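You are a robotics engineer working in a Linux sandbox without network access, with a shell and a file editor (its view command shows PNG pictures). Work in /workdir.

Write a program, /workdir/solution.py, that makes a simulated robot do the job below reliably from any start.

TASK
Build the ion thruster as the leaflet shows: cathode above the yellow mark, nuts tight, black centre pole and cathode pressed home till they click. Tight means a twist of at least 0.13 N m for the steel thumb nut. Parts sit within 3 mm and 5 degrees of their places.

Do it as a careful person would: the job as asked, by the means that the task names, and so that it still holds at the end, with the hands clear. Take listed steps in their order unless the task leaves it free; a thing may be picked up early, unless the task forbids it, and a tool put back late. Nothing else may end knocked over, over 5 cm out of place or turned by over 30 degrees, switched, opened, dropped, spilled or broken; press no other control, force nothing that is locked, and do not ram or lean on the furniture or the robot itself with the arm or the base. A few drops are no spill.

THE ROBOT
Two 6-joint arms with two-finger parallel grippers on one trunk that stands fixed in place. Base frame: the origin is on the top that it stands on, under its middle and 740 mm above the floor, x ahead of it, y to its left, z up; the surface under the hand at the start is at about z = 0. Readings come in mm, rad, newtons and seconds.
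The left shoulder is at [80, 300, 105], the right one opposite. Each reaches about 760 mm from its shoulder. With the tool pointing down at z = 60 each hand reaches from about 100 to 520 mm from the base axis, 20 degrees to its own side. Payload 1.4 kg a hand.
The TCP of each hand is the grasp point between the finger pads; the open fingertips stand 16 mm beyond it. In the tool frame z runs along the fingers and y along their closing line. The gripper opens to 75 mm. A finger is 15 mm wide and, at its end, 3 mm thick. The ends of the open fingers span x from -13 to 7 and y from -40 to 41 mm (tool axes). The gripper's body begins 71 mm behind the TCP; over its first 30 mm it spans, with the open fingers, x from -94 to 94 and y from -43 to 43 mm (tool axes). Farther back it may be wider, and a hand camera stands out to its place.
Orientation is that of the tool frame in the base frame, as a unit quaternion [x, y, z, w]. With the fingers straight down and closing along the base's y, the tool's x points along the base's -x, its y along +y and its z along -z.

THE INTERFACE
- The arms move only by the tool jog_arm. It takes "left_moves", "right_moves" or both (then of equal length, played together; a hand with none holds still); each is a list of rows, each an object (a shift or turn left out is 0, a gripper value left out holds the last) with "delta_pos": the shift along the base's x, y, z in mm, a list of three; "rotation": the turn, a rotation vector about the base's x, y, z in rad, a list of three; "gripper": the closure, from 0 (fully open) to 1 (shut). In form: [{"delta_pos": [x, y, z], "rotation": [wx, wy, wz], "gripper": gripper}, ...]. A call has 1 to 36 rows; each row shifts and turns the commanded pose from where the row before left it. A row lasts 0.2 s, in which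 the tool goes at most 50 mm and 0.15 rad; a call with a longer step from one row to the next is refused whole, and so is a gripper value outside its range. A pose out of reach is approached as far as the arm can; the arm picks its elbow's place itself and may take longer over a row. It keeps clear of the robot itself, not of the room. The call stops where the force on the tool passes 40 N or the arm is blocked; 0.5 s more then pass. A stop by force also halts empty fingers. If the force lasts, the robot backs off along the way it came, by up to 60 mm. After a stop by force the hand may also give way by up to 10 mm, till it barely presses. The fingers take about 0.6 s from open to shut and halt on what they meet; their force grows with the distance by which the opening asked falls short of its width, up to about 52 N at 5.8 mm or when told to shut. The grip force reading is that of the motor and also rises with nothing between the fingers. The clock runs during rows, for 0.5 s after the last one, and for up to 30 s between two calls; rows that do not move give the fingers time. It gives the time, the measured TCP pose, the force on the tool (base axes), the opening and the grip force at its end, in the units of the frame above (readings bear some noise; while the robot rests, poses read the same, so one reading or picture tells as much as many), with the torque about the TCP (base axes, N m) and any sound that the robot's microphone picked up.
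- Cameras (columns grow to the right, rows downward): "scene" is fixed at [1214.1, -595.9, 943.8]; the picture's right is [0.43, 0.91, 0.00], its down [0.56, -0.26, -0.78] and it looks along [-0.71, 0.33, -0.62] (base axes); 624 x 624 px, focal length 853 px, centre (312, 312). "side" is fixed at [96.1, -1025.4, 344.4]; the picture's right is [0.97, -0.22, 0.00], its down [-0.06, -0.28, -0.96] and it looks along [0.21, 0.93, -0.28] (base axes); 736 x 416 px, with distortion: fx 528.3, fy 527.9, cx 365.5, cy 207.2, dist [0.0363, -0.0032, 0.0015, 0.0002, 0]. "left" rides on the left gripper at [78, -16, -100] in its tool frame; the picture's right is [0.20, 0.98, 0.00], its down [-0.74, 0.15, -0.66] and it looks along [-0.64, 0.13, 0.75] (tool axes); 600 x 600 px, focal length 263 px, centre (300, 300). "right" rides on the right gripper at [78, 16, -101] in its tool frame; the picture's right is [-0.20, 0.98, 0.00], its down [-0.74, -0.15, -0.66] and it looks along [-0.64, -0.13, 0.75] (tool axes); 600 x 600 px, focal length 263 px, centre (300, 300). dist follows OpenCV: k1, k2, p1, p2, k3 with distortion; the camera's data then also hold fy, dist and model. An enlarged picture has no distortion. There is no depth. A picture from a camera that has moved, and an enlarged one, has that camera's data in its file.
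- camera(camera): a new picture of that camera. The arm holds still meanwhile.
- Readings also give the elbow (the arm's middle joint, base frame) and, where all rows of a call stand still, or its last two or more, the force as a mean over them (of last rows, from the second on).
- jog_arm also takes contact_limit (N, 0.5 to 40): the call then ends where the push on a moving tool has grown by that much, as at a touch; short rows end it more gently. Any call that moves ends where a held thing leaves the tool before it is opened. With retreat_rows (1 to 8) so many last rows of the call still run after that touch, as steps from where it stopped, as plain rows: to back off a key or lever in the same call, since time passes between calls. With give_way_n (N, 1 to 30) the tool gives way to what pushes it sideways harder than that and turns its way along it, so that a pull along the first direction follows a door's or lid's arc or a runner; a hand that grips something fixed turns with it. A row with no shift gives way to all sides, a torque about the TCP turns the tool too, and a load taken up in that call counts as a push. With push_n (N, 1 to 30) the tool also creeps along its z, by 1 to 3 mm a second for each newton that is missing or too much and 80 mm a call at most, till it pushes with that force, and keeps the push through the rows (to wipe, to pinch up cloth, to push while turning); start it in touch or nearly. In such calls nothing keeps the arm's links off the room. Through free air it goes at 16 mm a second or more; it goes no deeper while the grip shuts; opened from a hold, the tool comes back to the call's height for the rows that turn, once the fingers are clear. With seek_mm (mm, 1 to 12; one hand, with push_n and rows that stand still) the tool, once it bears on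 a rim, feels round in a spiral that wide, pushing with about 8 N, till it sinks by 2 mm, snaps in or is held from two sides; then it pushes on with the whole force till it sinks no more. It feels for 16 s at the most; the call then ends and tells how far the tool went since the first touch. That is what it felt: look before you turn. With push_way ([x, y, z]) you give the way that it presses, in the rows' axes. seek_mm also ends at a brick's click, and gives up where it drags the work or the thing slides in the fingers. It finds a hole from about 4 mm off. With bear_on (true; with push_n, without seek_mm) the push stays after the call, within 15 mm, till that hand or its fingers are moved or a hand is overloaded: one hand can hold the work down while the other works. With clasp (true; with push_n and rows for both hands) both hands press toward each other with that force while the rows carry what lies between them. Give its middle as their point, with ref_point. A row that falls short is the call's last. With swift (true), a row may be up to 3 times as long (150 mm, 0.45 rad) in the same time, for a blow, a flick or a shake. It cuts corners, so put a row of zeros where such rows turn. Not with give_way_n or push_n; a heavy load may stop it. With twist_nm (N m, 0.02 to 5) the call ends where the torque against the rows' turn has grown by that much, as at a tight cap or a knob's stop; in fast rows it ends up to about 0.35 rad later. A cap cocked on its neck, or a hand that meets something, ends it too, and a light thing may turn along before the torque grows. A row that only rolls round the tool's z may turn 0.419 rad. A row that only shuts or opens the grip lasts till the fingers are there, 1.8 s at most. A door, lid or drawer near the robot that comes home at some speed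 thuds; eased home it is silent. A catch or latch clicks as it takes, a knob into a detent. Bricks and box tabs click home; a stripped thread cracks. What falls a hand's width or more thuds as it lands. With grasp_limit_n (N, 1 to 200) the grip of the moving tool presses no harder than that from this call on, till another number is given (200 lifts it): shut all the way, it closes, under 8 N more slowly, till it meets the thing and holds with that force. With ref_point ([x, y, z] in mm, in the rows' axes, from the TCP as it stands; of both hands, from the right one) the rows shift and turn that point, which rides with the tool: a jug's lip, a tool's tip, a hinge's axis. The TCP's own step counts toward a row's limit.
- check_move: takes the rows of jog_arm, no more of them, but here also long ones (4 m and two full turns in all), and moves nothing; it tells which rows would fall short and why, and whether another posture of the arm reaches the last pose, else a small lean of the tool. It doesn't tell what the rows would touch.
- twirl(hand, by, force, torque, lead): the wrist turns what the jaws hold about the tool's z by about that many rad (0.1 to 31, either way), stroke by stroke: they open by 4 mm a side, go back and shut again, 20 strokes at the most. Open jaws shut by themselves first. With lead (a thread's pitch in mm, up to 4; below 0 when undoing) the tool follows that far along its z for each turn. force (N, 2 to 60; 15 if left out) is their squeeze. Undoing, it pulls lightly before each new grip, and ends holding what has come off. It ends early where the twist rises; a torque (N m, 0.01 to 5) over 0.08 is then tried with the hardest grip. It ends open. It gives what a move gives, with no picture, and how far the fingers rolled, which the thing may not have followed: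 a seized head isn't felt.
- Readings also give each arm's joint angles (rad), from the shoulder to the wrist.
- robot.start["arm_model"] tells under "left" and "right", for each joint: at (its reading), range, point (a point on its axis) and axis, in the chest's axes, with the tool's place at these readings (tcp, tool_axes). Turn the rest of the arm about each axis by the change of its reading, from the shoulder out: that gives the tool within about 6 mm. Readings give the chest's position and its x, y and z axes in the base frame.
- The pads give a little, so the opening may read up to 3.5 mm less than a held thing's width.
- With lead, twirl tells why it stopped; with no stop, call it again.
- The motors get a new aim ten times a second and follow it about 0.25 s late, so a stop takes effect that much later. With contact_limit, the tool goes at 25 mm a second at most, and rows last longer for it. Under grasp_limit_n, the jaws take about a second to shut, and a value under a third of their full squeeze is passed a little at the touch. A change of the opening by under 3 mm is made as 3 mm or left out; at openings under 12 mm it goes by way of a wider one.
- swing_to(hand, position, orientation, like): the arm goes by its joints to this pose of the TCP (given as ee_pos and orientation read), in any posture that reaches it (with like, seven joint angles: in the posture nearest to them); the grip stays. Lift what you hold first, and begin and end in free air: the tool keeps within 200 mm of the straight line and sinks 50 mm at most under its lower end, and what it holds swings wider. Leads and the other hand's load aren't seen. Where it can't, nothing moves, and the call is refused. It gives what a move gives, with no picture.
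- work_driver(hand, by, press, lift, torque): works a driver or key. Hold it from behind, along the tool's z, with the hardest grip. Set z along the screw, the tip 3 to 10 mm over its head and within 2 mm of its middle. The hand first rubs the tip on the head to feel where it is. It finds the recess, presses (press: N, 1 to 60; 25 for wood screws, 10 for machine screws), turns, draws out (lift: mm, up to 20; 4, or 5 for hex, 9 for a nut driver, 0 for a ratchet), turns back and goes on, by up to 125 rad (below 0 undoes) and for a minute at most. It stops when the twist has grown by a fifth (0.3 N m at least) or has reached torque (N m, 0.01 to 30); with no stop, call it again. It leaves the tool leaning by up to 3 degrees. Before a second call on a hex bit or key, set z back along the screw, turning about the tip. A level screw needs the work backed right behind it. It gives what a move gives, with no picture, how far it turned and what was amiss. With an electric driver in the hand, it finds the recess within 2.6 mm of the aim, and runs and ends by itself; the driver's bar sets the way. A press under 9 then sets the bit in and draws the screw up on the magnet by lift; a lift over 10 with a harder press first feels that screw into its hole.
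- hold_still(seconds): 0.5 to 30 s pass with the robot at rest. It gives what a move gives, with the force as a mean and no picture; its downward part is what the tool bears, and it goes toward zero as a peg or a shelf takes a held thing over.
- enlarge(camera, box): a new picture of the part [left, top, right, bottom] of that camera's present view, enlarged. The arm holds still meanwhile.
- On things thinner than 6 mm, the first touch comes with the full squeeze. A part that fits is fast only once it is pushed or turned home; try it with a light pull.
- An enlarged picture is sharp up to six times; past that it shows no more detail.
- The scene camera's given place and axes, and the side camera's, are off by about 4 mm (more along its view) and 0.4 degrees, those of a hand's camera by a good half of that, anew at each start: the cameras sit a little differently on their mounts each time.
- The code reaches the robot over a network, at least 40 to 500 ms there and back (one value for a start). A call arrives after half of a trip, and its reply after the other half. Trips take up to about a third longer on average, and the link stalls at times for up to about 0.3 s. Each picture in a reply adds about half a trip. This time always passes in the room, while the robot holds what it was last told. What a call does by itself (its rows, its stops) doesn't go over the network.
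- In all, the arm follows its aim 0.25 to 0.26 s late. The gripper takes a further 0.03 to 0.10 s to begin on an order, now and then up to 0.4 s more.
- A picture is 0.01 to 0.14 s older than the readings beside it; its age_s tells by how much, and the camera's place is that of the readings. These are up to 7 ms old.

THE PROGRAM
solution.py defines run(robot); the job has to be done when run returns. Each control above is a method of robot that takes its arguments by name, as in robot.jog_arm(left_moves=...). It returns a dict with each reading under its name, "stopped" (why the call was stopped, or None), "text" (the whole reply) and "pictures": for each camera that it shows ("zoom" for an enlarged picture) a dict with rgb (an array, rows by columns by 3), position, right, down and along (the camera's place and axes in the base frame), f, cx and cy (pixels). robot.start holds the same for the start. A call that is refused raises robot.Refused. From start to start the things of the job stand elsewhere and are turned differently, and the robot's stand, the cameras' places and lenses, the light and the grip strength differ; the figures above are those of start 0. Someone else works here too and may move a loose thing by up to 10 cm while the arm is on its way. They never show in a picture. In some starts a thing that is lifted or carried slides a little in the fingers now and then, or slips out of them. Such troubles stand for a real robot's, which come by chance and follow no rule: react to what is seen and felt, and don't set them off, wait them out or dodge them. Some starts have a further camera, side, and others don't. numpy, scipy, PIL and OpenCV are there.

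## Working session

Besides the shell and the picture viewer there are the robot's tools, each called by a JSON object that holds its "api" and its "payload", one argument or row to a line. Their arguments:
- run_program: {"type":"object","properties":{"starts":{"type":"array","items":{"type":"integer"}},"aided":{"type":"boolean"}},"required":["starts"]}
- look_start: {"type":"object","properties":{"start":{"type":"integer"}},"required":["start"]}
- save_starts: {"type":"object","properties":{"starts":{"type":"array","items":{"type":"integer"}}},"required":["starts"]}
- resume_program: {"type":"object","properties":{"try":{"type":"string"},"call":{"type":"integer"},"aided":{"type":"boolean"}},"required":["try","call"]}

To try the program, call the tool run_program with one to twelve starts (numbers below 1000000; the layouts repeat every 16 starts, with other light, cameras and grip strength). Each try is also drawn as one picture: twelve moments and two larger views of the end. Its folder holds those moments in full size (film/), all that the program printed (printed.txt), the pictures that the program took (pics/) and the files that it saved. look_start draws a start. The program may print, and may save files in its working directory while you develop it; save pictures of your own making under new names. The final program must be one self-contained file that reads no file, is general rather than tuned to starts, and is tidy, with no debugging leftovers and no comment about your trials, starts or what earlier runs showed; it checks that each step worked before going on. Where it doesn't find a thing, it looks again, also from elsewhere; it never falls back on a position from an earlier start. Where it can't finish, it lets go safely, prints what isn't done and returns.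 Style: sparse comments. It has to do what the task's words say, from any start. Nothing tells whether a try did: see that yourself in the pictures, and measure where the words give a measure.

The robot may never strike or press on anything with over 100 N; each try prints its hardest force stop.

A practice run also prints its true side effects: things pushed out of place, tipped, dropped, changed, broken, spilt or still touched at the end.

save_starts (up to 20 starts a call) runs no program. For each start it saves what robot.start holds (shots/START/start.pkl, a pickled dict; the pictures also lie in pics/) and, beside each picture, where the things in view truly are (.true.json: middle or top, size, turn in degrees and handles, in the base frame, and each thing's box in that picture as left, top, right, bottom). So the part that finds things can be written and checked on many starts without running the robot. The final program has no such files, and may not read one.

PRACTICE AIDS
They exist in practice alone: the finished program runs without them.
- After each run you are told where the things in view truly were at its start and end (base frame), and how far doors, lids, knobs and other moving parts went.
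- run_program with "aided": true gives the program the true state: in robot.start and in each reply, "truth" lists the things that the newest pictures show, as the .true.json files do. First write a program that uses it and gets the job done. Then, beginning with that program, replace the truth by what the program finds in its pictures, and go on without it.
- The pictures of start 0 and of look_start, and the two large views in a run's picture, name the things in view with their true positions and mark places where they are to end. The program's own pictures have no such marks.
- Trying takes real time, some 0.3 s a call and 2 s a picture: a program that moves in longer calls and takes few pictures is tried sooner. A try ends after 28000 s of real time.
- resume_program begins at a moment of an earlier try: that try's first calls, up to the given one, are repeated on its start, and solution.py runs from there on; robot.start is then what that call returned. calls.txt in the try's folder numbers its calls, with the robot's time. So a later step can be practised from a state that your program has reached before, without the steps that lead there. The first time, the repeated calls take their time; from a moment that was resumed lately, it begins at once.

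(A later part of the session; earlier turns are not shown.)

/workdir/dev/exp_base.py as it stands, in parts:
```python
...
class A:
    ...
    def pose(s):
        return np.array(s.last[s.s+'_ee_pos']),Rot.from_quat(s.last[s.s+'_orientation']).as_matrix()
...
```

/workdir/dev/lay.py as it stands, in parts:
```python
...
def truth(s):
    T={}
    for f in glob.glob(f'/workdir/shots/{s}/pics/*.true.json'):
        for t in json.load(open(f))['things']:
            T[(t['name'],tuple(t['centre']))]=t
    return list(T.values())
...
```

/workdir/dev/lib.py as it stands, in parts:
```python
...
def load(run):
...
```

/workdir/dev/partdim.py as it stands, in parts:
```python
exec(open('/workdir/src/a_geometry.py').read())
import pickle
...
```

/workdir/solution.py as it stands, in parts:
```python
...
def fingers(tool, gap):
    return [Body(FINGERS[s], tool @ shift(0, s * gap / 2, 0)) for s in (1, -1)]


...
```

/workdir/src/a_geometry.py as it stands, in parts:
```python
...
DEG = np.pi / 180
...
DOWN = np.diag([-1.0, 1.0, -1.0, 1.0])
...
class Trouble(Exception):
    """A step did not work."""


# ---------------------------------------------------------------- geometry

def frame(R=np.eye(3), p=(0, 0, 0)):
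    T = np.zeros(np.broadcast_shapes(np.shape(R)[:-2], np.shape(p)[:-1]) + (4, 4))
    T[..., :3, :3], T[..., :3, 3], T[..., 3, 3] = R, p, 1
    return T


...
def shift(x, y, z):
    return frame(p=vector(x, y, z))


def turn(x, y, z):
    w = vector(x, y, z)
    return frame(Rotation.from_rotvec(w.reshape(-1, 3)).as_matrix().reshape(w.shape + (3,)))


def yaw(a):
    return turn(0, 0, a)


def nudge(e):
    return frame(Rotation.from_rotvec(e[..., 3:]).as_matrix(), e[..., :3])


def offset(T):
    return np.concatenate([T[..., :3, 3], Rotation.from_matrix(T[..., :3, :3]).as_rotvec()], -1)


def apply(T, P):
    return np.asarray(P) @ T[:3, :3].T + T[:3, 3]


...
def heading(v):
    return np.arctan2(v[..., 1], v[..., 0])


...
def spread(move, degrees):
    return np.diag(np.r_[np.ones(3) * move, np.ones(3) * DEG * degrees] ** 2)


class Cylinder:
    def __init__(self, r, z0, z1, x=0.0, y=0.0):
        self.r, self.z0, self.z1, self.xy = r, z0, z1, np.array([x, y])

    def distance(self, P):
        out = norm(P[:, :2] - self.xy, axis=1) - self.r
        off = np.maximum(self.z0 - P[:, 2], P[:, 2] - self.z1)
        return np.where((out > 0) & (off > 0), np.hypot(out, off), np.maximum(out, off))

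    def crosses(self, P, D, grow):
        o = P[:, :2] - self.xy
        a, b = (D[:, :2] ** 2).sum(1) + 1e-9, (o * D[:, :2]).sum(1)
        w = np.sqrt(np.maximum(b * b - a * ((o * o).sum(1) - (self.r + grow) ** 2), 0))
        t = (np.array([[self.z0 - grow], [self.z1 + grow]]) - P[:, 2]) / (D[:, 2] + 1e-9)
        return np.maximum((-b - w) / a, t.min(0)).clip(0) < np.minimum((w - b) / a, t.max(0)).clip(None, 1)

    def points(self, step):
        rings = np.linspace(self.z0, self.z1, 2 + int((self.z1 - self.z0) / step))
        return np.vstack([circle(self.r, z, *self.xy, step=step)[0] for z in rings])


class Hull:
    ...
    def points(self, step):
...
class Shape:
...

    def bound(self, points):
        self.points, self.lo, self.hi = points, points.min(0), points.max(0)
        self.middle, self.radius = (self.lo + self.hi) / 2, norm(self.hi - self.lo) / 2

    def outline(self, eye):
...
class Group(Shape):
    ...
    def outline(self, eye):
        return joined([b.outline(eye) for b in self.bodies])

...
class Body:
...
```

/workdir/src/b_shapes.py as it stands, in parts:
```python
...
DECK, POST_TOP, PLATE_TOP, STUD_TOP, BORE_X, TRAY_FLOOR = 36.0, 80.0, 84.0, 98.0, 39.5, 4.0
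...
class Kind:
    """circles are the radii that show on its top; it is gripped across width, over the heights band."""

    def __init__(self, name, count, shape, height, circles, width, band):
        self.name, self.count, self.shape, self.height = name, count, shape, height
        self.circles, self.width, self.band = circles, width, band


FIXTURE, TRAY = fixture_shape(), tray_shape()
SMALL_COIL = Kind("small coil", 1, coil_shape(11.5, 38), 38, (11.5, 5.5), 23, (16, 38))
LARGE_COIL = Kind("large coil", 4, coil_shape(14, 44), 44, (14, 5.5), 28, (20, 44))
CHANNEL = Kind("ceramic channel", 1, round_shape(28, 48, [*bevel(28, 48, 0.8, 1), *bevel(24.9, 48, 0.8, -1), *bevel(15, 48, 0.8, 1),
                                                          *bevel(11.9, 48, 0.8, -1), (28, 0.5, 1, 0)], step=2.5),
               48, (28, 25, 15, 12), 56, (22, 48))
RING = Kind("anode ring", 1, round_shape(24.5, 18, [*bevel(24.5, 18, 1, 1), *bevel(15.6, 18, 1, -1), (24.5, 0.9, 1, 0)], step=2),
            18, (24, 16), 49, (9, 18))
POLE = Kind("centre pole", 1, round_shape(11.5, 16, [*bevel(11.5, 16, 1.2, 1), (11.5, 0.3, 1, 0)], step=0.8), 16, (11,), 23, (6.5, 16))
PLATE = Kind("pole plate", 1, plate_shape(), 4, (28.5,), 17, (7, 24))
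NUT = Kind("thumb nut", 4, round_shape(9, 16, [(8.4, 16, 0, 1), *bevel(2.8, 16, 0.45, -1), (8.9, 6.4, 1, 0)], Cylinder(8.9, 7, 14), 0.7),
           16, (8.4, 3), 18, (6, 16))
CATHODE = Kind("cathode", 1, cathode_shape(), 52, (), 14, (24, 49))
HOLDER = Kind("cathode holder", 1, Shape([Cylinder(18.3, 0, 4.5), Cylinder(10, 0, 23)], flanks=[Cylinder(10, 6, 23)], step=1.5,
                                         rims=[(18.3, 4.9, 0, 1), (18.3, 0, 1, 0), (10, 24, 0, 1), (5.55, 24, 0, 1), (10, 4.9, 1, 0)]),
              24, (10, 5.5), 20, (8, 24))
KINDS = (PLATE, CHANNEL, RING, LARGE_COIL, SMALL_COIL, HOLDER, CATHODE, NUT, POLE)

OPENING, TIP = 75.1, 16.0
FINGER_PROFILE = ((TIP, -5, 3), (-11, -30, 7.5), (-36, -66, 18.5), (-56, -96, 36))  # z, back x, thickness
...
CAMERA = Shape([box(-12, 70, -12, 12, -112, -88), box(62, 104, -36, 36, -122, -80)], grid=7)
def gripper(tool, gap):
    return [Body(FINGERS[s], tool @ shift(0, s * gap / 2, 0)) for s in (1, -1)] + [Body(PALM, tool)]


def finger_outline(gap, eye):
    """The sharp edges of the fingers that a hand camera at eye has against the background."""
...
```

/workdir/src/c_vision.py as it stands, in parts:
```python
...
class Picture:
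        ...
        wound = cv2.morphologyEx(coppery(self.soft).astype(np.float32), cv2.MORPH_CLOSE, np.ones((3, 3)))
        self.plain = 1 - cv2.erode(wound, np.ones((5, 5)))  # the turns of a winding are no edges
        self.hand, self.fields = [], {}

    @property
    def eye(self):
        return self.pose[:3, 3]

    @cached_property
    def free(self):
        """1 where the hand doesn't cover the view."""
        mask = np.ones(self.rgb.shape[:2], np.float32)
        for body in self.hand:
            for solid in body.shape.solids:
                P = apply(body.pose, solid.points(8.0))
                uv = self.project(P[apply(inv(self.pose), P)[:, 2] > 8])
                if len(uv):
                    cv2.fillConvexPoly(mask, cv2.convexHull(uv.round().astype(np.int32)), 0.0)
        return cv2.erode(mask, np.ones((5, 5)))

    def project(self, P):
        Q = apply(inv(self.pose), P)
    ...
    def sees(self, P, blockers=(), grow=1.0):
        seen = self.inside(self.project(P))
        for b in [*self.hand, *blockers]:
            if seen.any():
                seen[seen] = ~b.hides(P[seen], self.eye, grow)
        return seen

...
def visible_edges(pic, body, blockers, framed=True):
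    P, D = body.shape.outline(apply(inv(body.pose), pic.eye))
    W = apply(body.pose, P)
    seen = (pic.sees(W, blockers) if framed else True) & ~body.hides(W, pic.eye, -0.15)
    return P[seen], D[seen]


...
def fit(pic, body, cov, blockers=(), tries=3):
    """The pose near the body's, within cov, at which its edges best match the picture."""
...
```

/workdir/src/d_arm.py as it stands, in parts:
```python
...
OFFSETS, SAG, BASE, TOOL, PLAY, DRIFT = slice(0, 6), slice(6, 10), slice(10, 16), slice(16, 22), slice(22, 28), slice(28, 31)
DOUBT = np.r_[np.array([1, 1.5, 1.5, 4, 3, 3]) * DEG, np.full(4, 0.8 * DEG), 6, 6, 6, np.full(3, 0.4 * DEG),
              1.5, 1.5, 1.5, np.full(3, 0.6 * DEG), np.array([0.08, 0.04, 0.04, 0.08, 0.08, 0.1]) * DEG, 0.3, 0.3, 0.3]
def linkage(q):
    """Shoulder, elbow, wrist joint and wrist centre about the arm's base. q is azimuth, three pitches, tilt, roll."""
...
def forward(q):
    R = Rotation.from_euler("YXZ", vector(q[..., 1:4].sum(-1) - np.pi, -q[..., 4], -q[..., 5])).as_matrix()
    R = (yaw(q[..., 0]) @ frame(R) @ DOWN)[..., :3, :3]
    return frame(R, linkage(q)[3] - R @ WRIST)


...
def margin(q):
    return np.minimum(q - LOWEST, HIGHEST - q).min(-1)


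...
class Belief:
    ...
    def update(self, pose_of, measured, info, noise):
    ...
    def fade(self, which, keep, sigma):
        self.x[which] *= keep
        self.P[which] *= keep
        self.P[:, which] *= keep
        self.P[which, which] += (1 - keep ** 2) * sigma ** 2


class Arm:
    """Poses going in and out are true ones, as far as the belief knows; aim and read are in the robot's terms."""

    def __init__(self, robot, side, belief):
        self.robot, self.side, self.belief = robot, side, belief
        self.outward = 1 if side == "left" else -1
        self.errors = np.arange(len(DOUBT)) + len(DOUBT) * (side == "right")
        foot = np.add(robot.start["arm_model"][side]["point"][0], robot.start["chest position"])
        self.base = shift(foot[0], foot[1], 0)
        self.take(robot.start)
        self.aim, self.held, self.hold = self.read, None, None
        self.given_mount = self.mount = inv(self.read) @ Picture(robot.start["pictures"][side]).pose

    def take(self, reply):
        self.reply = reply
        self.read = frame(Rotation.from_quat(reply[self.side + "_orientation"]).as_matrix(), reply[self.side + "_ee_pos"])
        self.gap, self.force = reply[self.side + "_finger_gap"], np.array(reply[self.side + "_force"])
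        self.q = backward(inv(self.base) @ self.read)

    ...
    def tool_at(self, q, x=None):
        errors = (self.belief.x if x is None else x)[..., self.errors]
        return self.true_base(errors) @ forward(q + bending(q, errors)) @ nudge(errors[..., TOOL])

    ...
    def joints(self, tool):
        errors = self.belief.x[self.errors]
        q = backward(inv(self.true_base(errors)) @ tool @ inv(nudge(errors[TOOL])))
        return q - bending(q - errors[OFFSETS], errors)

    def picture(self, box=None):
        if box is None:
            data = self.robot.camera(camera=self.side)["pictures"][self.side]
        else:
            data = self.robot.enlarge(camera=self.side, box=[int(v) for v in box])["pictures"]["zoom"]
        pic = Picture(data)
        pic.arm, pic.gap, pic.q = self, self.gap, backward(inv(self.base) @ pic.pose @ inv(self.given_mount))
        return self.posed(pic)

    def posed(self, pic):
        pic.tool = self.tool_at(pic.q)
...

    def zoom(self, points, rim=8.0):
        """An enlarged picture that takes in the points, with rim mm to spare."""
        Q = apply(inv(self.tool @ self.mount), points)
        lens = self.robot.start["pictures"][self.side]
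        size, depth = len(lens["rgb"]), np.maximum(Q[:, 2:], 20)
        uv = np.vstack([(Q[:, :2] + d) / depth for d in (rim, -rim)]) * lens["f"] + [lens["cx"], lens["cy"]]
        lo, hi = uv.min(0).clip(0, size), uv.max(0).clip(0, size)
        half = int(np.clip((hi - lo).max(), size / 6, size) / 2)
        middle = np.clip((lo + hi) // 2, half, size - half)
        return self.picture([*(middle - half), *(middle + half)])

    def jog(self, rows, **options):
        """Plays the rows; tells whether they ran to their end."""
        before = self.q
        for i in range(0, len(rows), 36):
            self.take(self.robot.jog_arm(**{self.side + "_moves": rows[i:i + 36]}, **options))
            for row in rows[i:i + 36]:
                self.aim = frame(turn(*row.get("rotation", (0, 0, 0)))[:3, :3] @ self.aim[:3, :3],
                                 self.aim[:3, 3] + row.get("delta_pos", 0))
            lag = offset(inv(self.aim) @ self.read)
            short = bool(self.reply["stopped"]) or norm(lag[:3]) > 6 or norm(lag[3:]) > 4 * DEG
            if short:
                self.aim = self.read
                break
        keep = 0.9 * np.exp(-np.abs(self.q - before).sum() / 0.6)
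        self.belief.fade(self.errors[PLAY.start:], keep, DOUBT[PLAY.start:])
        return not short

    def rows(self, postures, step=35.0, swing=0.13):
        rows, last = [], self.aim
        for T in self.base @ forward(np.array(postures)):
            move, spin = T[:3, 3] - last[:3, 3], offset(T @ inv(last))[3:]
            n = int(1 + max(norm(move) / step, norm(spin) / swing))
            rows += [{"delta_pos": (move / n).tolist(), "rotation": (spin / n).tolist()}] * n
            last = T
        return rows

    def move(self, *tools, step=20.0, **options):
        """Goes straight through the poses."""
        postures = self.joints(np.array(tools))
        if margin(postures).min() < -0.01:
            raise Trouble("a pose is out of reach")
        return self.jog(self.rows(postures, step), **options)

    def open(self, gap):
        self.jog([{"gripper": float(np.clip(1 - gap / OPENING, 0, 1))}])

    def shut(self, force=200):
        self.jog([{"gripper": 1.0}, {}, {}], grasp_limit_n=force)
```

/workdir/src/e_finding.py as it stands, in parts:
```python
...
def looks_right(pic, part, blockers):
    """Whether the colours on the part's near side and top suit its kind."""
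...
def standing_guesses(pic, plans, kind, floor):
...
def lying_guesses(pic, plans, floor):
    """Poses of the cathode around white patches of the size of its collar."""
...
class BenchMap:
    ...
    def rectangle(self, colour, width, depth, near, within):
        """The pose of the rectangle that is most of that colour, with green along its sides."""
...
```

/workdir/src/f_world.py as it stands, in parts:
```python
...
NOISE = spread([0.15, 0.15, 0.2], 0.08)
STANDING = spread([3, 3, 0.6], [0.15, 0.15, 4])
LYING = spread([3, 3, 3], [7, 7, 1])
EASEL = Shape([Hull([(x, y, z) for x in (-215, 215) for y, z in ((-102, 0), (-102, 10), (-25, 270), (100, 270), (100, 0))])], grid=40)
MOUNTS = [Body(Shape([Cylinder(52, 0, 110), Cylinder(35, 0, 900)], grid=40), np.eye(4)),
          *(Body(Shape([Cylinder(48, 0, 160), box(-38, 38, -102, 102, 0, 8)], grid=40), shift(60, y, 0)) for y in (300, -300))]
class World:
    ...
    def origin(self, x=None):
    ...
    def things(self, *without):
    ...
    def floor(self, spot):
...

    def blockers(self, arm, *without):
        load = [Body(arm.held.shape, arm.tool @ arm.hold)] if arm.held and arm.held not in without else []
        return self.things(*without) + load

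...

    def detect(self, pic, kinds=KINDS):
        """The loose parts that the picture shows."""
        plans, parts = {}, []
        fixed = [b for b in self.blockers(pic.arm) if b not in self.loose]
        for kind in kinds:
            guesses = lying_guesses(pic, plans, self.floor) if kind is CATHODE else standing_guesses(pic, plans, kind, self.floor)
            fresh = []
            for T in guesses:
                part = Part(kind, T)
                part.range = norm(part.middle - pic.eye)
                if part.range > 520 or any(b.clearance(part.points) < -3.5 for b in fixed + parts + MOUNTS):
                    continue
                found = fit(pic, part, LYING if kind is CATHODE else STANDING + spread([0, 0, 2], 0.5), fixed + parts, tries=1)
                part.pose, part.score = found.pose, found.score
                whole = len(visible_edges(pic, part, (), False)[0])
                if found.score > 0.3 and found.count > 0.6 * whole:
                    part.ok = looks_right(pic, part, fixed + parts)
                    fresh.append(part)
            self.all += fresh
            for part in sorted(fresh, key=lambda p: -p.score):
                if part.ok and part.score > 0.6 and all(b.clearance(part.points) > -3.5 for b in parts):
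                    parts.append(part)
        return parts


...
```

View /workdir/pics/leaf.png

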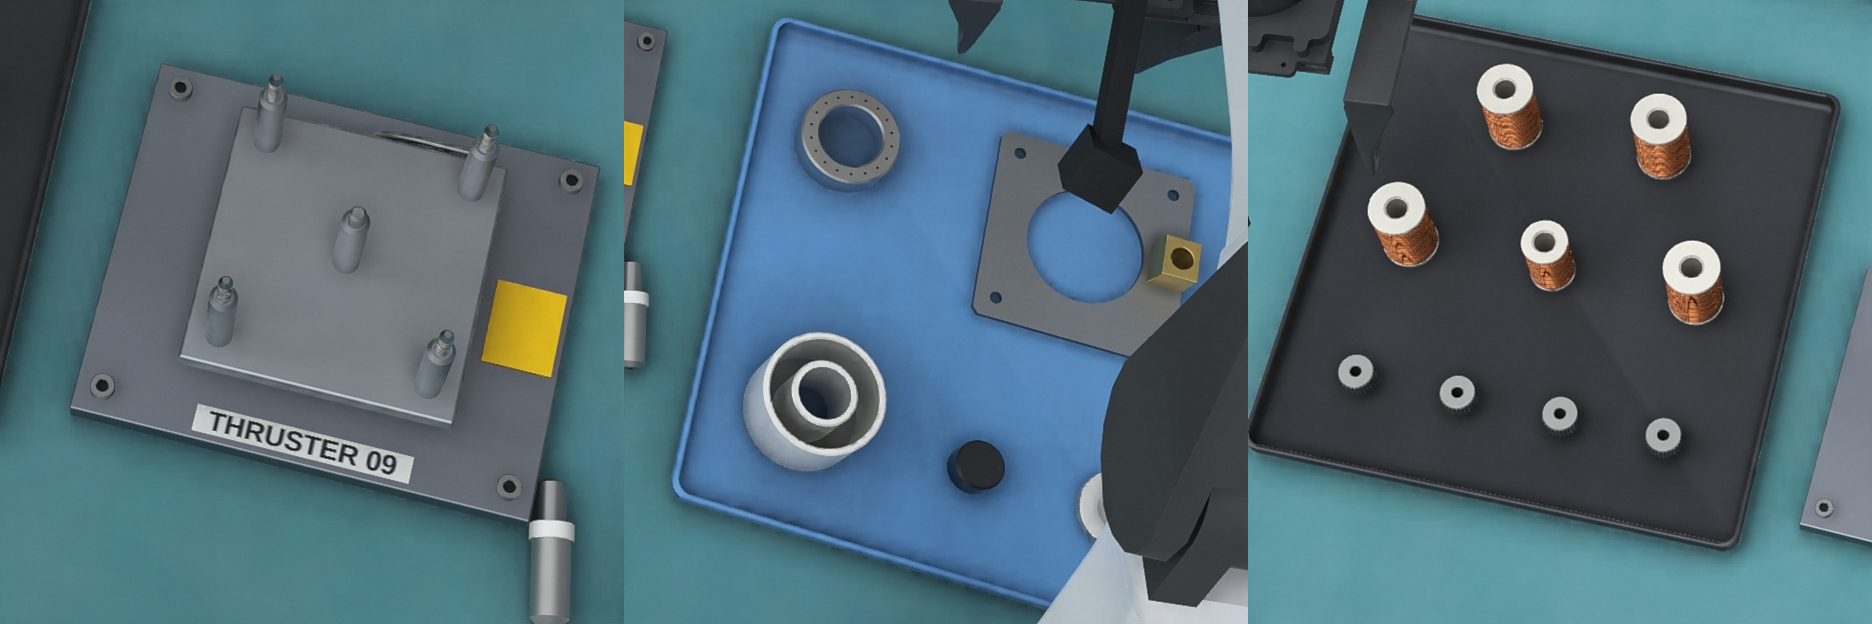

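```bash
cd /workdir; git init -q . 2>/dev/null; printf 'runs\nshots\npics\nstart0\n*.pkl\n' > .gitignore; python - <<'E'
import re
def sub(path, old, new):
    s=open(path).read(); assert s.count(old)==1,(path,old,s.count(old)); open(path,'w').write(s.replace(old,new))
sub('src/a_geometry.py','''class Cylinder:''','''def carried(cov, T):
    """A covariance of small moves, in the axes of the frame T."""
    back = T[:3, :3].T
    A = np.block([[back, back @ np.cross(T[:3, 3], np.eye(3))], [np.zeros((3, 3)), back]])
    return A @ cov @ A.T


class Cylinder:''')
sub('src/a_geometry.py','''    def bound(self, points):
''','''    @cached_property
    def corners(self):
        return self.points[ConvexHull(self.points).vertices]

    def bound(self, points):
''')
s=open('src/b_shapes.py').read()
s=s.replace('''it is gripped across width, over the heights band."""''','''it is gripped across width, at the height grip."""''').replace('circles, width, band','circles, width, grip').replace('self.width, self.band','self.width, self.grip')
for a,b in (('23, (16, 38))','23, 27)'),('28, (20, 44))','28, 31)'),('56, (22, 48))','56, 40)'),('49, (9, 18))','49, 13)'),('23, (6.5, 16))','23, 11.5)'),('17, (7, 24))','17, 12)'),('18, (6, 16))','18, 11)'),('14, (24, 49))','14, 39)'),('20, (8, 24))','20, 12)')):
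    assert s.count(a)==1,a; s=s.replace(a,b)
s=s.replace("OPENING, TIP = 75.1, 16.0","OPENING, TIP, PAD = 75.1, 16.0, 12.0")
open('src/b_shapes.py','w').write(s)
s=open('src/d_arm.py').read()
s=s[:s.index('    def jog(self')]+'''    def jog(self, rows, **options):
        """Plays the rows; tells whether they ran to their end."""
        before = self.q
        for i in range(0, len(rows), 36):
            self.take(self.robot.jog_arm(**{self.side + "_moves": rows[i:i + 36]}, **options))
            if self.reply["stopped"]:
                break
        keep = 0.9 * np.exp(-np.abs(self.q - before).sum() / 0.6)
        self.belief.fade(self.errors[PLAY.start:], keep, DOUBT[PLAY.start:])
        if self.held and self.gap < self.held.kind.width - 6:
            self.held.pose, part, self.held = self.tool @ self.hold, self.held, None
            raise Lost(part)
        return not self.reply["stopped"]

    def rows(self, postures, step=35.0, swing=0.13):
        rows, last = [], self.read
        for T in self.base @ forward(np.array(postures)):
            move, spin = T[:3, 3] - last[:3, 3], offset(T @ inv(last))[3:]
            n = int(1 + max(norm(move) / step, norm(spin) / swing))
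            rows += [{"delta_pos": (move / n).tolist(), "rotation": (spin / n).tolist()}] * n
            last = T
        return rows

    def follow(self, postures, step=35.0, within=4.0, **options):
        """Goes through the postures and makes up for what the soft joints lag at the end."""
        for _ in range(4):
            if not self.jog(self.rows(postures, step), **options):
                return False
            postures = postures[-1:]
            lag = offset(inv(self.read) @ self.base @ forward(postures[0]))
            if max(norm(lag[:3]), 40 * norm(lag[3:])) < within:
                break
        return True

    def move(self, *tools, step=12.0, within=2.0, **options):
        """Goes straight through the poses."""
        postures = self.joints(np.array(tools))
        if self.margin(postures).min() < -0.01:
            raise Trouble("a pose is out of reach")
        return self.follow(postures, step, within, **options)

    def open(self, gap):
        self.held = None
        self.jog([{"gripper": float(np.clip(1 - gap / OPENING, 0, 1))}])

    def shut(self, force=200):
        self.jog([{"gripper": 1.0}, {}, {}], grasp_limit_n=force)
'''
s=s.replace('''aim and read are in the robot's terms''','''read and q are in the robot's terms''').replace("self.aim, self.held, self.hold = self.read, None, None","self.held = self.hold = None")
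s=s.replace('''    def picture(self, box=None):''','''    def margin(self, q):
        return np.minimum(margin(q), margin(q + self.belief.x[self.errors][OFFSETS]) + 0.02)

    def picture(self, box=None):''')
s=s.replace('''        self.given_mount = self.mount = inv(self.read) @ Picture(robot.start["pictures"][side]).pose
''','''        self.lens = Picture(robot.start["pictures"][side])
        self.given_mount = self.mount = inv(self.read) @ self.lens.pose
''')
s=s.replace('''        lens = self.robot.start["pictures"][self.side]
        size, depth = len(lens["rgb"]), np.maximum(Q[:, 2:], 20)
        uv = np.vstack([(Q[:, :2] + d) / depth for d in (rim, -rim)]) * lens["f"] + [lens["cx"], lens["cy"]]
''','''        size, depth = len(self.lens.rgb), np.maximum(Q[:, 2:], 20)
        uv = np.vstack([(Q[:, :2] + d) / depth for d in (rim, -rim)]) * self.lens.f + self.lens.centre
''')
open('src/d_arm.py','w').write(s)
sub('src/a_geometry.py','''    """A step did not work."""
''','''    """A step did not work."""


class Lost(Trouble):
    def __init__(self, part):
        super().__init__(f"the {part.kind.name} slipped out of the fingers")
        self.part = part
''')
E
python - <<'E'
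import sys;sys.path.insert(0,'/workdir/dev')
from lib import *
T=shift(3,4,5)@turn(.3,.2,-.5);e=np.array([.01,.02,-.01,.001,-.002,.003])
print(offset(inv(T)@nudge(e)@T)*1e3);c=carried(np.outer(e,e),T);print(np.sqrt(np.diag(c))*1e3*np.sign(c[0]))
E
```

```text
[-20.86  14.03  -9.3    0.96  -0.47   3.59]
[ 20.87 -14.07   9.29  -0.96   0.47  -3.59]
```

```bash
cd /workdir; python - <<'E'
s=open('src/f_world.py').read()
s=s[:s.index('    def detect(self')]+'''    def lacking(self, arm, kind):
        return kind.count - sum(p.kind is kind for p in self.loose + self.built + [arm.held] if p)

    def clashes(self, part):
        return any(b.clearance(part.points) < -3.5 for b in self.things(part) + MOUNTS)

    def match(self, pic, part, cov, tries=1):
        """The part's fit; it scores nothing where too little of the part shows or its colours are wrong."""
        blockers = self.blockers(pic.arm, part)
        found = fit(pic, part, cov, blockers, tries)
        there = Part(part.kind, found.pose)
        if found.score < 0.3 or found.count < 0.45 * len(visible_edges(pic, there, (), False)[0]) or not looks_right(pic, there, blockers):
            found.score = 0.0
        return found

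    def rested(self, part):
        """The nearest pose in which the part rests on the bench or a tray, and how freely it may differ from that."""
        if part.upright:
            return shift(*part.pose[:2, 3], self.floor(part.middle)) @ yaw(heading(part.pose[:, 0])), spread([30, 30, 0.5], [0.4, 0.4, 30])
        low = min(apply(part.pose, part.shape.corners), key=lambda p: p[2])
        return shift(0, 0, self.floor(low) - low[2]) @ part.pose, carried(spread([30, 30, 0.7], 30), frame(part.pose[:3, :3]))

    def inspect(self, arm, part, doubt=4.0):
        """Measures a loose part in an enlarged picture; tells whether it is there."""
        pic = arm.zoom(part.points, 3 * doubt + 5)
        found = self.match(pic, part, spread(doubt, [1, 1, 4] if part.upright else [5, 5, 1]), 3)
        if found.score < SURE:
            found = max(found, self.match(pic, part, spread(doubt, 8), 3), key=lambda f: f.score)
        if found.score < LIKELY:
            return False
        part.pose, part.range, part.score = found.pose, norm(part.middle - pic.eye), found.score
        rest, free = self.rested(part)
        relative, off = inv(pic.pose) @ part.pose, offset(inv(rest) @ part.pose)
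        if self.trays and part.range < 300 and norm(off[:3]) < 5 and norm(off[3:]) < 4 * DEG:
            self.belief.update(lambda x: inv(arm.tool_at(pic.q, x) @ arm.mount) @ rest, relative, found.info, free + NOISE)
            part.pose = arm.posed(pic).pose @ relative
        return True

    def recheck(self, pic):
        """Forgets the parts that should show in the picture and don't."""
        for part in list(self.loose):
            far = norm(part.middle - pic.eye)
            P, _ = visible_edges(pic, part, (), False)
            if far > min(330, 1.5 * part.range + 100) or pic.sees(apply(part.pose, P), self.blockers(pic.arm, part)).mean() < 0.8:
                continue
            found = self.match(pic, part, STANDING if part.upright else LYING)
            if found.score > SURE:
                part.pose, part.range = found.pose, far
            elif not self.inspect(pic.arm, part):
                self.loose.remove(part)
            pic.arm.posed(pic)

    def scan(self, pic):
        """Brings what is known of the loose parts up to date with the picture."""
        arm, plans = pic.arm, {}
        self.map.add(arm.posed(pic))
        self.recheck(pic)
        for kind in KINDS:
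            if self.lacking(arm, kind) <= 0:
                continue
            guesses = lying_guesses(pic, plans, self.floor) if kind is CATHODE else standing_guesses(pic, plans, kind, self.floor)
            fresh = []
            for part in (Part(kind, T) for T in guesses):
                part.range = norm(part.middle - pic.eye)
                if part.range < 480 and not self.clashes(part):
                    found = self.match(pic, part, STANDING if part.upright else LYING)
                    part.pose, part.score = found.pose, found.score
                    fresh += [part] * int(found.score > (0.5 if part.upright else 0.36))
            for part in sorted(fresh, key=lambda p: -p.score)[:kind.count + 2]:
                if self.lacking(arm, kind) > 0 and not self.clashes(part) and (part.score > SURE or self.inspect(arm, part)):
                    self.loose.append(part)
            arm.posed(pic)

    def find_furniture(self):
        middle = self.origin()[:3, 3]
        trays = [self.map.rectangle(colour, 250, 250, middle, 600) for colour in ("blue", "black")]
        self.trays = [Body(TRAY, T) for score, T in trays if score > 0.4]
        score, T = self.map.rectangle("white", 420, 193, middle, 430)
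        self.easels = [Body(EASEL, T @ yaw(np.pi * (apply(inv(T), middle)[1] > 0)))] if score > 0.1 else []


def calibrate(arm):
    """Finds from the fingers where the hand camera really sits."""
    info, pull = inv(spread(3, 0.2)), np.zeros(6)
    for gap in (45, OPENING):
        arm.open(gap)
        edges = finger_outline(arm.gap, arm.mount[:3, 3])
        pic = arm.zoom(apply(arm.tool, edges.outline(None)[0]), 4)
        pic.pose, pic.hand = arm.given_mount, []
        found = fit(pic, Body(edges, np.eye(4)), spread(2, 0.2))
        if found.score > LIKELY:
            info, pull = info + found.info, pull + found.info @ offset(found.pose)
    arm.mount = inv(nudge(np.linalg.solve(info, pull))) @ arm.given_mount


'''
s=s.replace('STANDING = spread([3, 3, 0.6], [0.15, 0.15, 4])','SURE, LIKELY = 0.75, 0.6  # shares of a part\'s edges that the picture bears out\nSTANDING = spread([3, 3, 2], [0.5, 0.5, 4])')
open('src/f_world.py','w').write(s)
E
cat > src/g_planning.py <<'E'
# ---------------------------------------------------------------- planning

SPINS = yaw(np.arange(0, 360, 10) * DEG)
LEANS = np.arange(-120, 121, 8) * DEG  # about the closing line; above 0 the camera's side goes down
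TUCKED = np.array([-0.25, 1.5, 1.35, 0.0, 0.0])
LINK_RADIUS, RISE, SLACK = 48.0, 30.0, 0.1


@cache
def hand_shape(gap):
    return Group([*gripper(np.eye(4), gap), Body(CAMERA, np.eye(4))])


def lowest(tools, points):
    return (tools[..., 2, :3] @ points.T).min(-1) + tools[..., 2, 3]


def between(stops, step=0.08):
    legs = [np.linspace(a, b, 2 + int(np.abs(b - a).max() / step))[1:] for a, b in zip(stops, stops[1:])]
    return np.vstack([stops[0], *legs])


def lifted(arm, q, height, load=None):
    """The postures, raised about the shoulder till the hand and its load are above the height."""
    q, points = np.array(q), hand_shape(OPENING).corners
    if load is not None:
        points = np.vstack([points, apply(load.pose, load.shape.corners)])
    for _ in range(4):
        tools = arm.tool_at(q)
        lever = norm(tools[..., :2, 3] - arm.base[:2, 3], axis=-1).clip(150)
        q[..., 1] -= (height - lowest(tools, points)).clip(0) / lever
    return q


def clearance(arm, postures, gap, obstacles):
    """How near the hand and the links come to the bench and the obstacles."""
    tools, least = arm.tool_at(postures), np.inf
    joints = linkage(postures)
    motor = joints[3] + 60 * (yaw(postures[:, 0]) @ turn(0, postures[:, 1:4].sum(1) - np.pi, 0))[:, :3, 0]
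    links = np.vstack([*np.linspace(joints[1], joints[2], 6), joints[3], motor])
    links = apply(arm.base, links)
    P = np.vstack([apply(T, hand_shape(gap).points) for T in tools])
    lo, hi = P.min(0) - 10, P.max(0) + 10
    for b in obstacles:
        if np.all((b.middle + b.shape.radius > lo) & (b.middle - b.shape.radius < hi)):
            least = min(least, b.clearance(P, 10))
        if b.shape is EASEL:
            least = min(least, b.clearance(links, 60) - LINK_RADIUS)
    return min(least, P[:, 2].min(), links[:, 2].min() - LINK_RADIUS)


class Option:
    def __init__(self, cost, **details):
        self.cost = cost
        self.__dict__.update(details)


def cheapest(bounds, exact, limit=np.inf):
    """The best of the options exact(i), of which none costs less than bounds[i]."""
    best = None
    for i in np.argsort(bounds):
        if bounds[i] >= limit - SLACK:
            break
        option = exact(i, limit)
        if option and option.cost < limit:
            best, limit = option, option.cost
    return best


class Site:
    """A pose at which a part is taken or put, by a straight way that is rise long."""

    def __init__(self, world, kind, pose, rise=RISE, spares=(7.0, 3.5), without=()):
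        self.kind, self.rise, self.spares, self.height = kind, rise, spares, world.safe_height()
        self.poses = pose[None] if kind is PLATE else pose @ SPINS
        self.obstacles = world.things(*without) + world.trays + MOUNTS

    def bounds(self, arm, grips):
        """What the strain on the joints costs, for each grip and each spin of the part."""
        tools = self.poses @ grips[:, None]
        low, high = arm.joints(tools), arm.joints(shift(0, 0, self.rise) @ tools)
        room = np.minimum(arm.margin(low), arm.margin(high))
        cost = (1 - room / 0.16).clip(0) ** 2 + 0.15 * np.abs(low[..., 4]) + 0.06 * low[..., 5] ** 2
        return np.where((room > 0.03) & (lowest(tools, hand_shape(self.kind.width).corners) > 0.5), cost, np.inf)

    def stance(self, arm, grip, bounds, limit=np.inf):
        def exact(i, limit):
            tool = self.poses[i] @ grip
            way = arm.joints(shift(0, 0, np.linspace(0, self.rise, 2 + int(self.rise / 12))) @ tool)
            arc = between([way[-1], lifted(arm, way[-1], self.height)], 0.07)
            options = []
            for extra, spare in zip((0, 0.5), self.spares):
                gap = self.kind.width + 2 * spare
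                room = clearance(arm, way[:1], gap, self.obstacles)
                if room > 0.5 and bounds[i] + extra + crowding(room) < limit:
                    room = min(room, clearance(arm, np.vstack([way[1:], arc[1:]]), gap, self.obstacles))
                    if room > 0.5:
                        options.append(Option(bounds[i] + extra + crowding(room), pose=self.poses[i], tool=tool, above=way[-1], gap=gap))
                        limit = min(limit, options[-1].cost)
            return min(options, key=lambda o: o.cost, default=None)

        return cheapest(bounds, exact, limit)


def crowding(room):
    return max(0.0, 1 - room / 6) ** 2 * 2


@cache
def grips_of(kind):
    """The poses that the tool may have in the frame of a part that it holds."""
    sides = shift(BORE_X, 0, 0) @ yaw(np.array([90, -90]) * DEG) if kind is PLATE else np.eye(4)[None]
    grips = sides[:, None] @ shift(0, 0, kind.grip) @ turn(0, -LEANS, 0) @ DOWN @ shift(0, 0, -PAD)
    return grips.reshape(-1, 4, 4)


def carry(arms, start, goal, limit=np.inf):
    """The best way for one of the arms to take a part at one site and put it at the other."""
    grips = grips_of(start.kind)
    tables = [(arm, start.bounds(arm, grips), goal.bounds(arm, grips)) for arm in arms]
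    slant = np.arccos(-(goal.poses[0] @ grips)[:, 2, 2].clip(-1, 1))
    awkward = slant * 0.6 if start.kind is CATHODE else slant * 0.7 + 2 * slant ** 2

    def exact(i, limit):
        (arm, takes, puts), k = tables[i // len(grips)], i % len(grips)
        take = start.stance(arm, grips[k], takes[k], limit - awkward[k] - puts[k].min())
        put = take and goal.stance(arm, grips[k], puts[k], limit - awkward[k] - take.cost)
        return put and Option(take.cost + put.cost + awkward[k], arm=arm, grip=grips[k], take=take, put=put)

    return cheapest(np.concatenate([a.min(1) + b.min(1) + awkward for _, a, b in tables]), exact, limit)


def route(world, arm, goal, load):
    """Postures from where the arm is to straight above the goal, over everything that stands on the bench."""
    tucks = [np.r_[q[0], TUCKED] for q in (arm.q, goal)]
    for stops in ([arm.q, goal], [arm.q, *tucks, goal]):
        level = lifted(arm, between(stops), world.safe_height(), load)
        if clearance(arm, level[1:], OPENING, world.easels + MOUNTS) > min(8, clearance(arm, level[[0, -1]], OPENING, world.easels + MOUNTS) - 1):
            break
    return np.vstack([between([arm.q, level[0]])[1:], level[1:]])


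def overhead(arm, azimuth, radius, height=150.0, lean=0.0):
    return arm.joints(arm.base @ yaw(azimuth) @ shift(radius, 0, height) @ turn(0, -lean, 0) @ DOWN)


def viewpoint(world, arm, spot):
    """A posture from which the hand camera sees the spot below the fingers."""
    local = apply(inv(arm.base), spot)
    for back, lean in product(range(20, 400, 60), np.array([0, 10, 20, 30]) * DEG):
        q = overhead(arm, heading(local), max(150, norm(local[:2]) - back - 150 * np.tan(lean)), lean=lean)
        if arm.margin(q) > 0.08 and clearance(arm, q[None], OPENING, world.easels + MOUNTS) > 9:
            return q
    return None


E
python - <<'E'
s=open('/workdir/src/f_world.py').read()
s=s.replace('''    def blockers(self, arm''','''    def safe_height(self):
        return 20 + max([STUD_TOP] + [p.points[:, 2].max() for p in self.built])

    def blockers(self, arm''')
open('/workdir/src/f_world.py','w').write(s)
E
cat > dev/sim.py <<'E'
from lib import *
import lay
NAME={'small coil':SMALL_COIL,'large coil':LARGE_COIL,'ceramic channel':CHANNEL,'anode ring':RING,'pole plate':PLATE,'steel thumb nut':NUT,'centre pole':POLE,'hollow cathode':CATHODE,'cathode holder':HOLDER}
for s in range(16):
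    for t in lay.truth(s):
        if t['name'] in('pole plate','hollow cathode') or t['name'] not in NAME and 'tray' not in t['name']: print(s,{k:v for k,v in t.items() if k!='box'})
E
cd dev; python sim.py | cut -c1-230
```

```text
0 {'name': 'pole plate', 'centre': [322.0, -426.0, 16.0], 'size': [96.0, 96.0, 24.0], 'yaw': -86.0, 'tilt': 0, 'foot_top_z': [4.0, 28.0]}
0 {'name': 'hollow cathode', 'centre': [299.0, -542.0, 8.0], 'size': [16.0, 16.0, 52.0], 'yaw': -25.0, 'tilt': 92, 'foot_top_z': [-4.0, 20.0]}
1 {'name': 'pole plate', 'centre': [571.0, -402.0, 16.0], 'size': [96.0, 96.0, 24.0], 'yaw': -68.0, 'tilt': 0, 'foot_top_z': [4.0, 28.0]}
1 {'name': 'hollow cathode', 'centre': [622.0, -289.0, 12.0], 'size': [16.0, 16.0, 52.0], 'yaw': -14.0, 'tilt': 103, 'foot_top_z': [-4.0, 29.0]}
2 {'name': 'pole plate', 'centre': [498.0, -586.0, 16.0], 'size': [96.0, 96.0, 24.0], 'yaw': -83.0, 'tilt': 0, 'foot_top_z': [4.0, 28.0]}
2 {'name': 'hollow cathode', 'centre': [366.0, -653.0, 12.0], 'size': [16.0, 16.0, 52.0], 'yaw': 49.0, 'tilt': 92, 'foot_top_z': [0.0, 24.0]}
3 {'name': 'pole plate', 'centre': [343.0, -352.0, 16.0], 'size': [96.0, 96.0, 24.0], 'yaw': -97.0, 'tilt': 0, 'foot_top_z': [4.0, 28.0]}
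3 {'name': 'hollow cathode', 'centre': [272.0, -137.0, 8.0], 'size': [16.0, 16.0, 52.0], 'yaw': -82.0, 'tilt': 92, 'foot_top_z': [-4.0, 20.0]}
4 {'name': 'pole plate', 'centre': [383.0, -484.0, 16.0], 'size': [96.0, 96.0, 24.0], 'yaw': -118.0, 'tilt': 0, 'foot_top_z': [4.0, 28.0]}
4 {'name': 'hollow cathode', 'centre': [426.0, -337.0, 15.0], 'size': [16.0, 16.0, 52.0], 'yaw': -116.0, 'tilt': 99, 'foot_top_z': [3.0, 26.0]}
5 {'name': 'pole plate', 'centre': [346.0, -347.0, 16.0], 'size': [96.0, 96.0, 24.0], 'yaw': -99.0, 'tilt': 0, 'foot_top_z': [4.0, 28.0]}
5 {'name': 'hollow cathode', 'centre': [187.0, -77.0, 8.0], 'size': [16.0, 16.0, 52.0], 'yaw': 112.0, 'tilt': 92, 'foot_top_z': [-3.0, 18.0]}
6 {'name': 'pole plate', 'centre': [403.0, -472.0, 16.0], 'size': [96.0, 96.0, 24.0], 'yaw': -80.0, 'tilt': 0, 'foot_top_z': [4.0, 28.0]}
6 {'name': 'hollow cathode', 'centre': [143.0, -378.0, 8.0], 'size': [16.0, 16.0, 52.0], 'yaw': -8.0, 'tilt': 92, 'foot_top_z': [-3.0, 18.0]}
6 {'name': 'leaflet', 'centre': [642.0, -216.0, 133.0], 'size': [420.0, 193.0, 265.0], 'yaw': -96.0, 'tilt': 0, 'foot_top_z': [0.0, 265.0]}
7 {'name': 'pole plate', 'centre': [505.0, -348.0, 16.0], 'size': [96.0, 96.0, 24.0], 'yaw': -78.0, 'tilt': 0, 'foot_top_z': [4.0, 28.0]}
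7 {'name': 'hollow cathode', 'centre': [236.0, -218.0, 8.0], 'size': [16.0, 16.0, 52.0], 'yaw': -109.0, 'tilt': 92, 'foot_top_z': [-3.0, 18.0]}
8 {'name': 'pole plate', 'centre': [413.0, -339.0, 16.0], 'size': [96.0, 96.0, 24.0], 'yaw': -64.0, 'tilt': 0, 'foot_top_z': [4.0, 28.0]}
8 {'name': 'hollow cathode', 'centre': [177.0, -94.0, 8.0], 'size': [16.0, 16.0, 52.0], 'yaw': -168.0, 'tilt': 92, 'foot_top_z': [-3.0, 18.0]}
9 {'name': 'pole plate', 'centre': [365.0, -347.0, 16.0], 'size': [96.0, 96.0, 24.0], 'yaw': -90.0, 'tilt': 0, 'foot_top_z': [4.0, 28.0]}
9 {'name': 'hollow cathode', 'centre': [364.0, -158.0, 17.0], 'size': [16.0, 16.0, 52.0], 'yaw': 100.0, 'tilt': 85, 'foot_top_z': [7.0, 28.0]}
10 {'name': 'pole plate', 'centre': [341.0, -490.0, 16.0], 'size': [96.0, 96.0, 24.0], 'yaw': -113.0, 'tilt': 0, 'foot_top_z': [4.0, 28.0]}
10 {'name': 'hollow cathode', 'centre': [225.0, -180.0, 8.0], 'size': [16.0, 16.0, 52.0], 'yaw': -116.0, 'tilt': 92, 'foot_top_z': [-3.0, 18.0]}
11 {'name': 'pole plate', 'centre': [291.0, -566.0, 16.0], 'size': [96.0, 96.0, 24.0], 'yaw': -111.0, 'tilt': 0, 'foot_top_z': [4.0, 28.0]}
11 {'name': 'hollow cathode', 'centre': [369.0, -501.0, 12.0], 'size': [16.0, 16.0, 52.0], 'yaw': 161.0, 'tilt': 92, 'foot_top_z': [1.0, 22.0]}
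12 {'name': 'pole plate', 'centre': [279.0, -578.0, 16.0], 'size': [96.0, 96.0, 24.0], 'yaw': -114.0, 'tilt': 0, 'foot_top_z': [4.0, 28.0]}
12 {'name': 'hollow cathode', 'centre': [211.0, -552.0, 12.0], 'size': [16.0, 16.0, 52.0], 'yaw': 121.0, 'tilt': 92, 'foot_top_z': [3.0, 21.0]}
12 {'name': 'leaflet', 'centre': [653.0, -266.0, 133.0], 'size': [420.0, 193.0, 265.0], 'yaw': -89.0, 'tilt': 0, 'foot_top_z': [0.0, 265.0]}
13 {'name': 'pole plate', 'centre': [414.0, -424.0, 16.0], 'size': [96.0, 96.0, 24.0], 'yaw': -89.0, 'tilt': 0, 'foot_top_z': [4.0, 28.0]}
13 {'name': 'hollow cathode', 'centre': [246.0, -179.0, 8.0], 'size': [16.0, 16.0, 52.0], 'yaw': 65.0, 'tilt': 92, 'foot_top_z': [-3.0, 18.0]}
14 {'name': 'pole plate', 'centre': [449.0, -243.0, 16.0], 'size': [96.0, 96.0, 24.0], 'yaw': -87.0, 'tilt': 0, 'foot_top_z': [4.0, 28.0]}
14 {'name': 'hollow cathode', 'centre': [203.0, -258.0, 8.0], 'size': [16.0, 16.0, 52.0], 'yaw': -170.0, 'tilt': 92, 'foot_top_z': [-3.0, 18.0]}
15 {'name': 'pole plate', 'centre': [309.0, -427.0, 16.0], 'size': [96.0, 96.0, 24.0], 'yaw': -109.0, 'tilt': 0, 'foot_top_z': [4.0, 28.0]}
15 {'name': 'hollow cathode', 'centre': [167.0, -394.0, 12.0], 'size': [16.0, 16.0, 52.0], 'yaw': -90.0, 'tilt': 92, 'foot_top_z': [0.0, 24.0]}
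```

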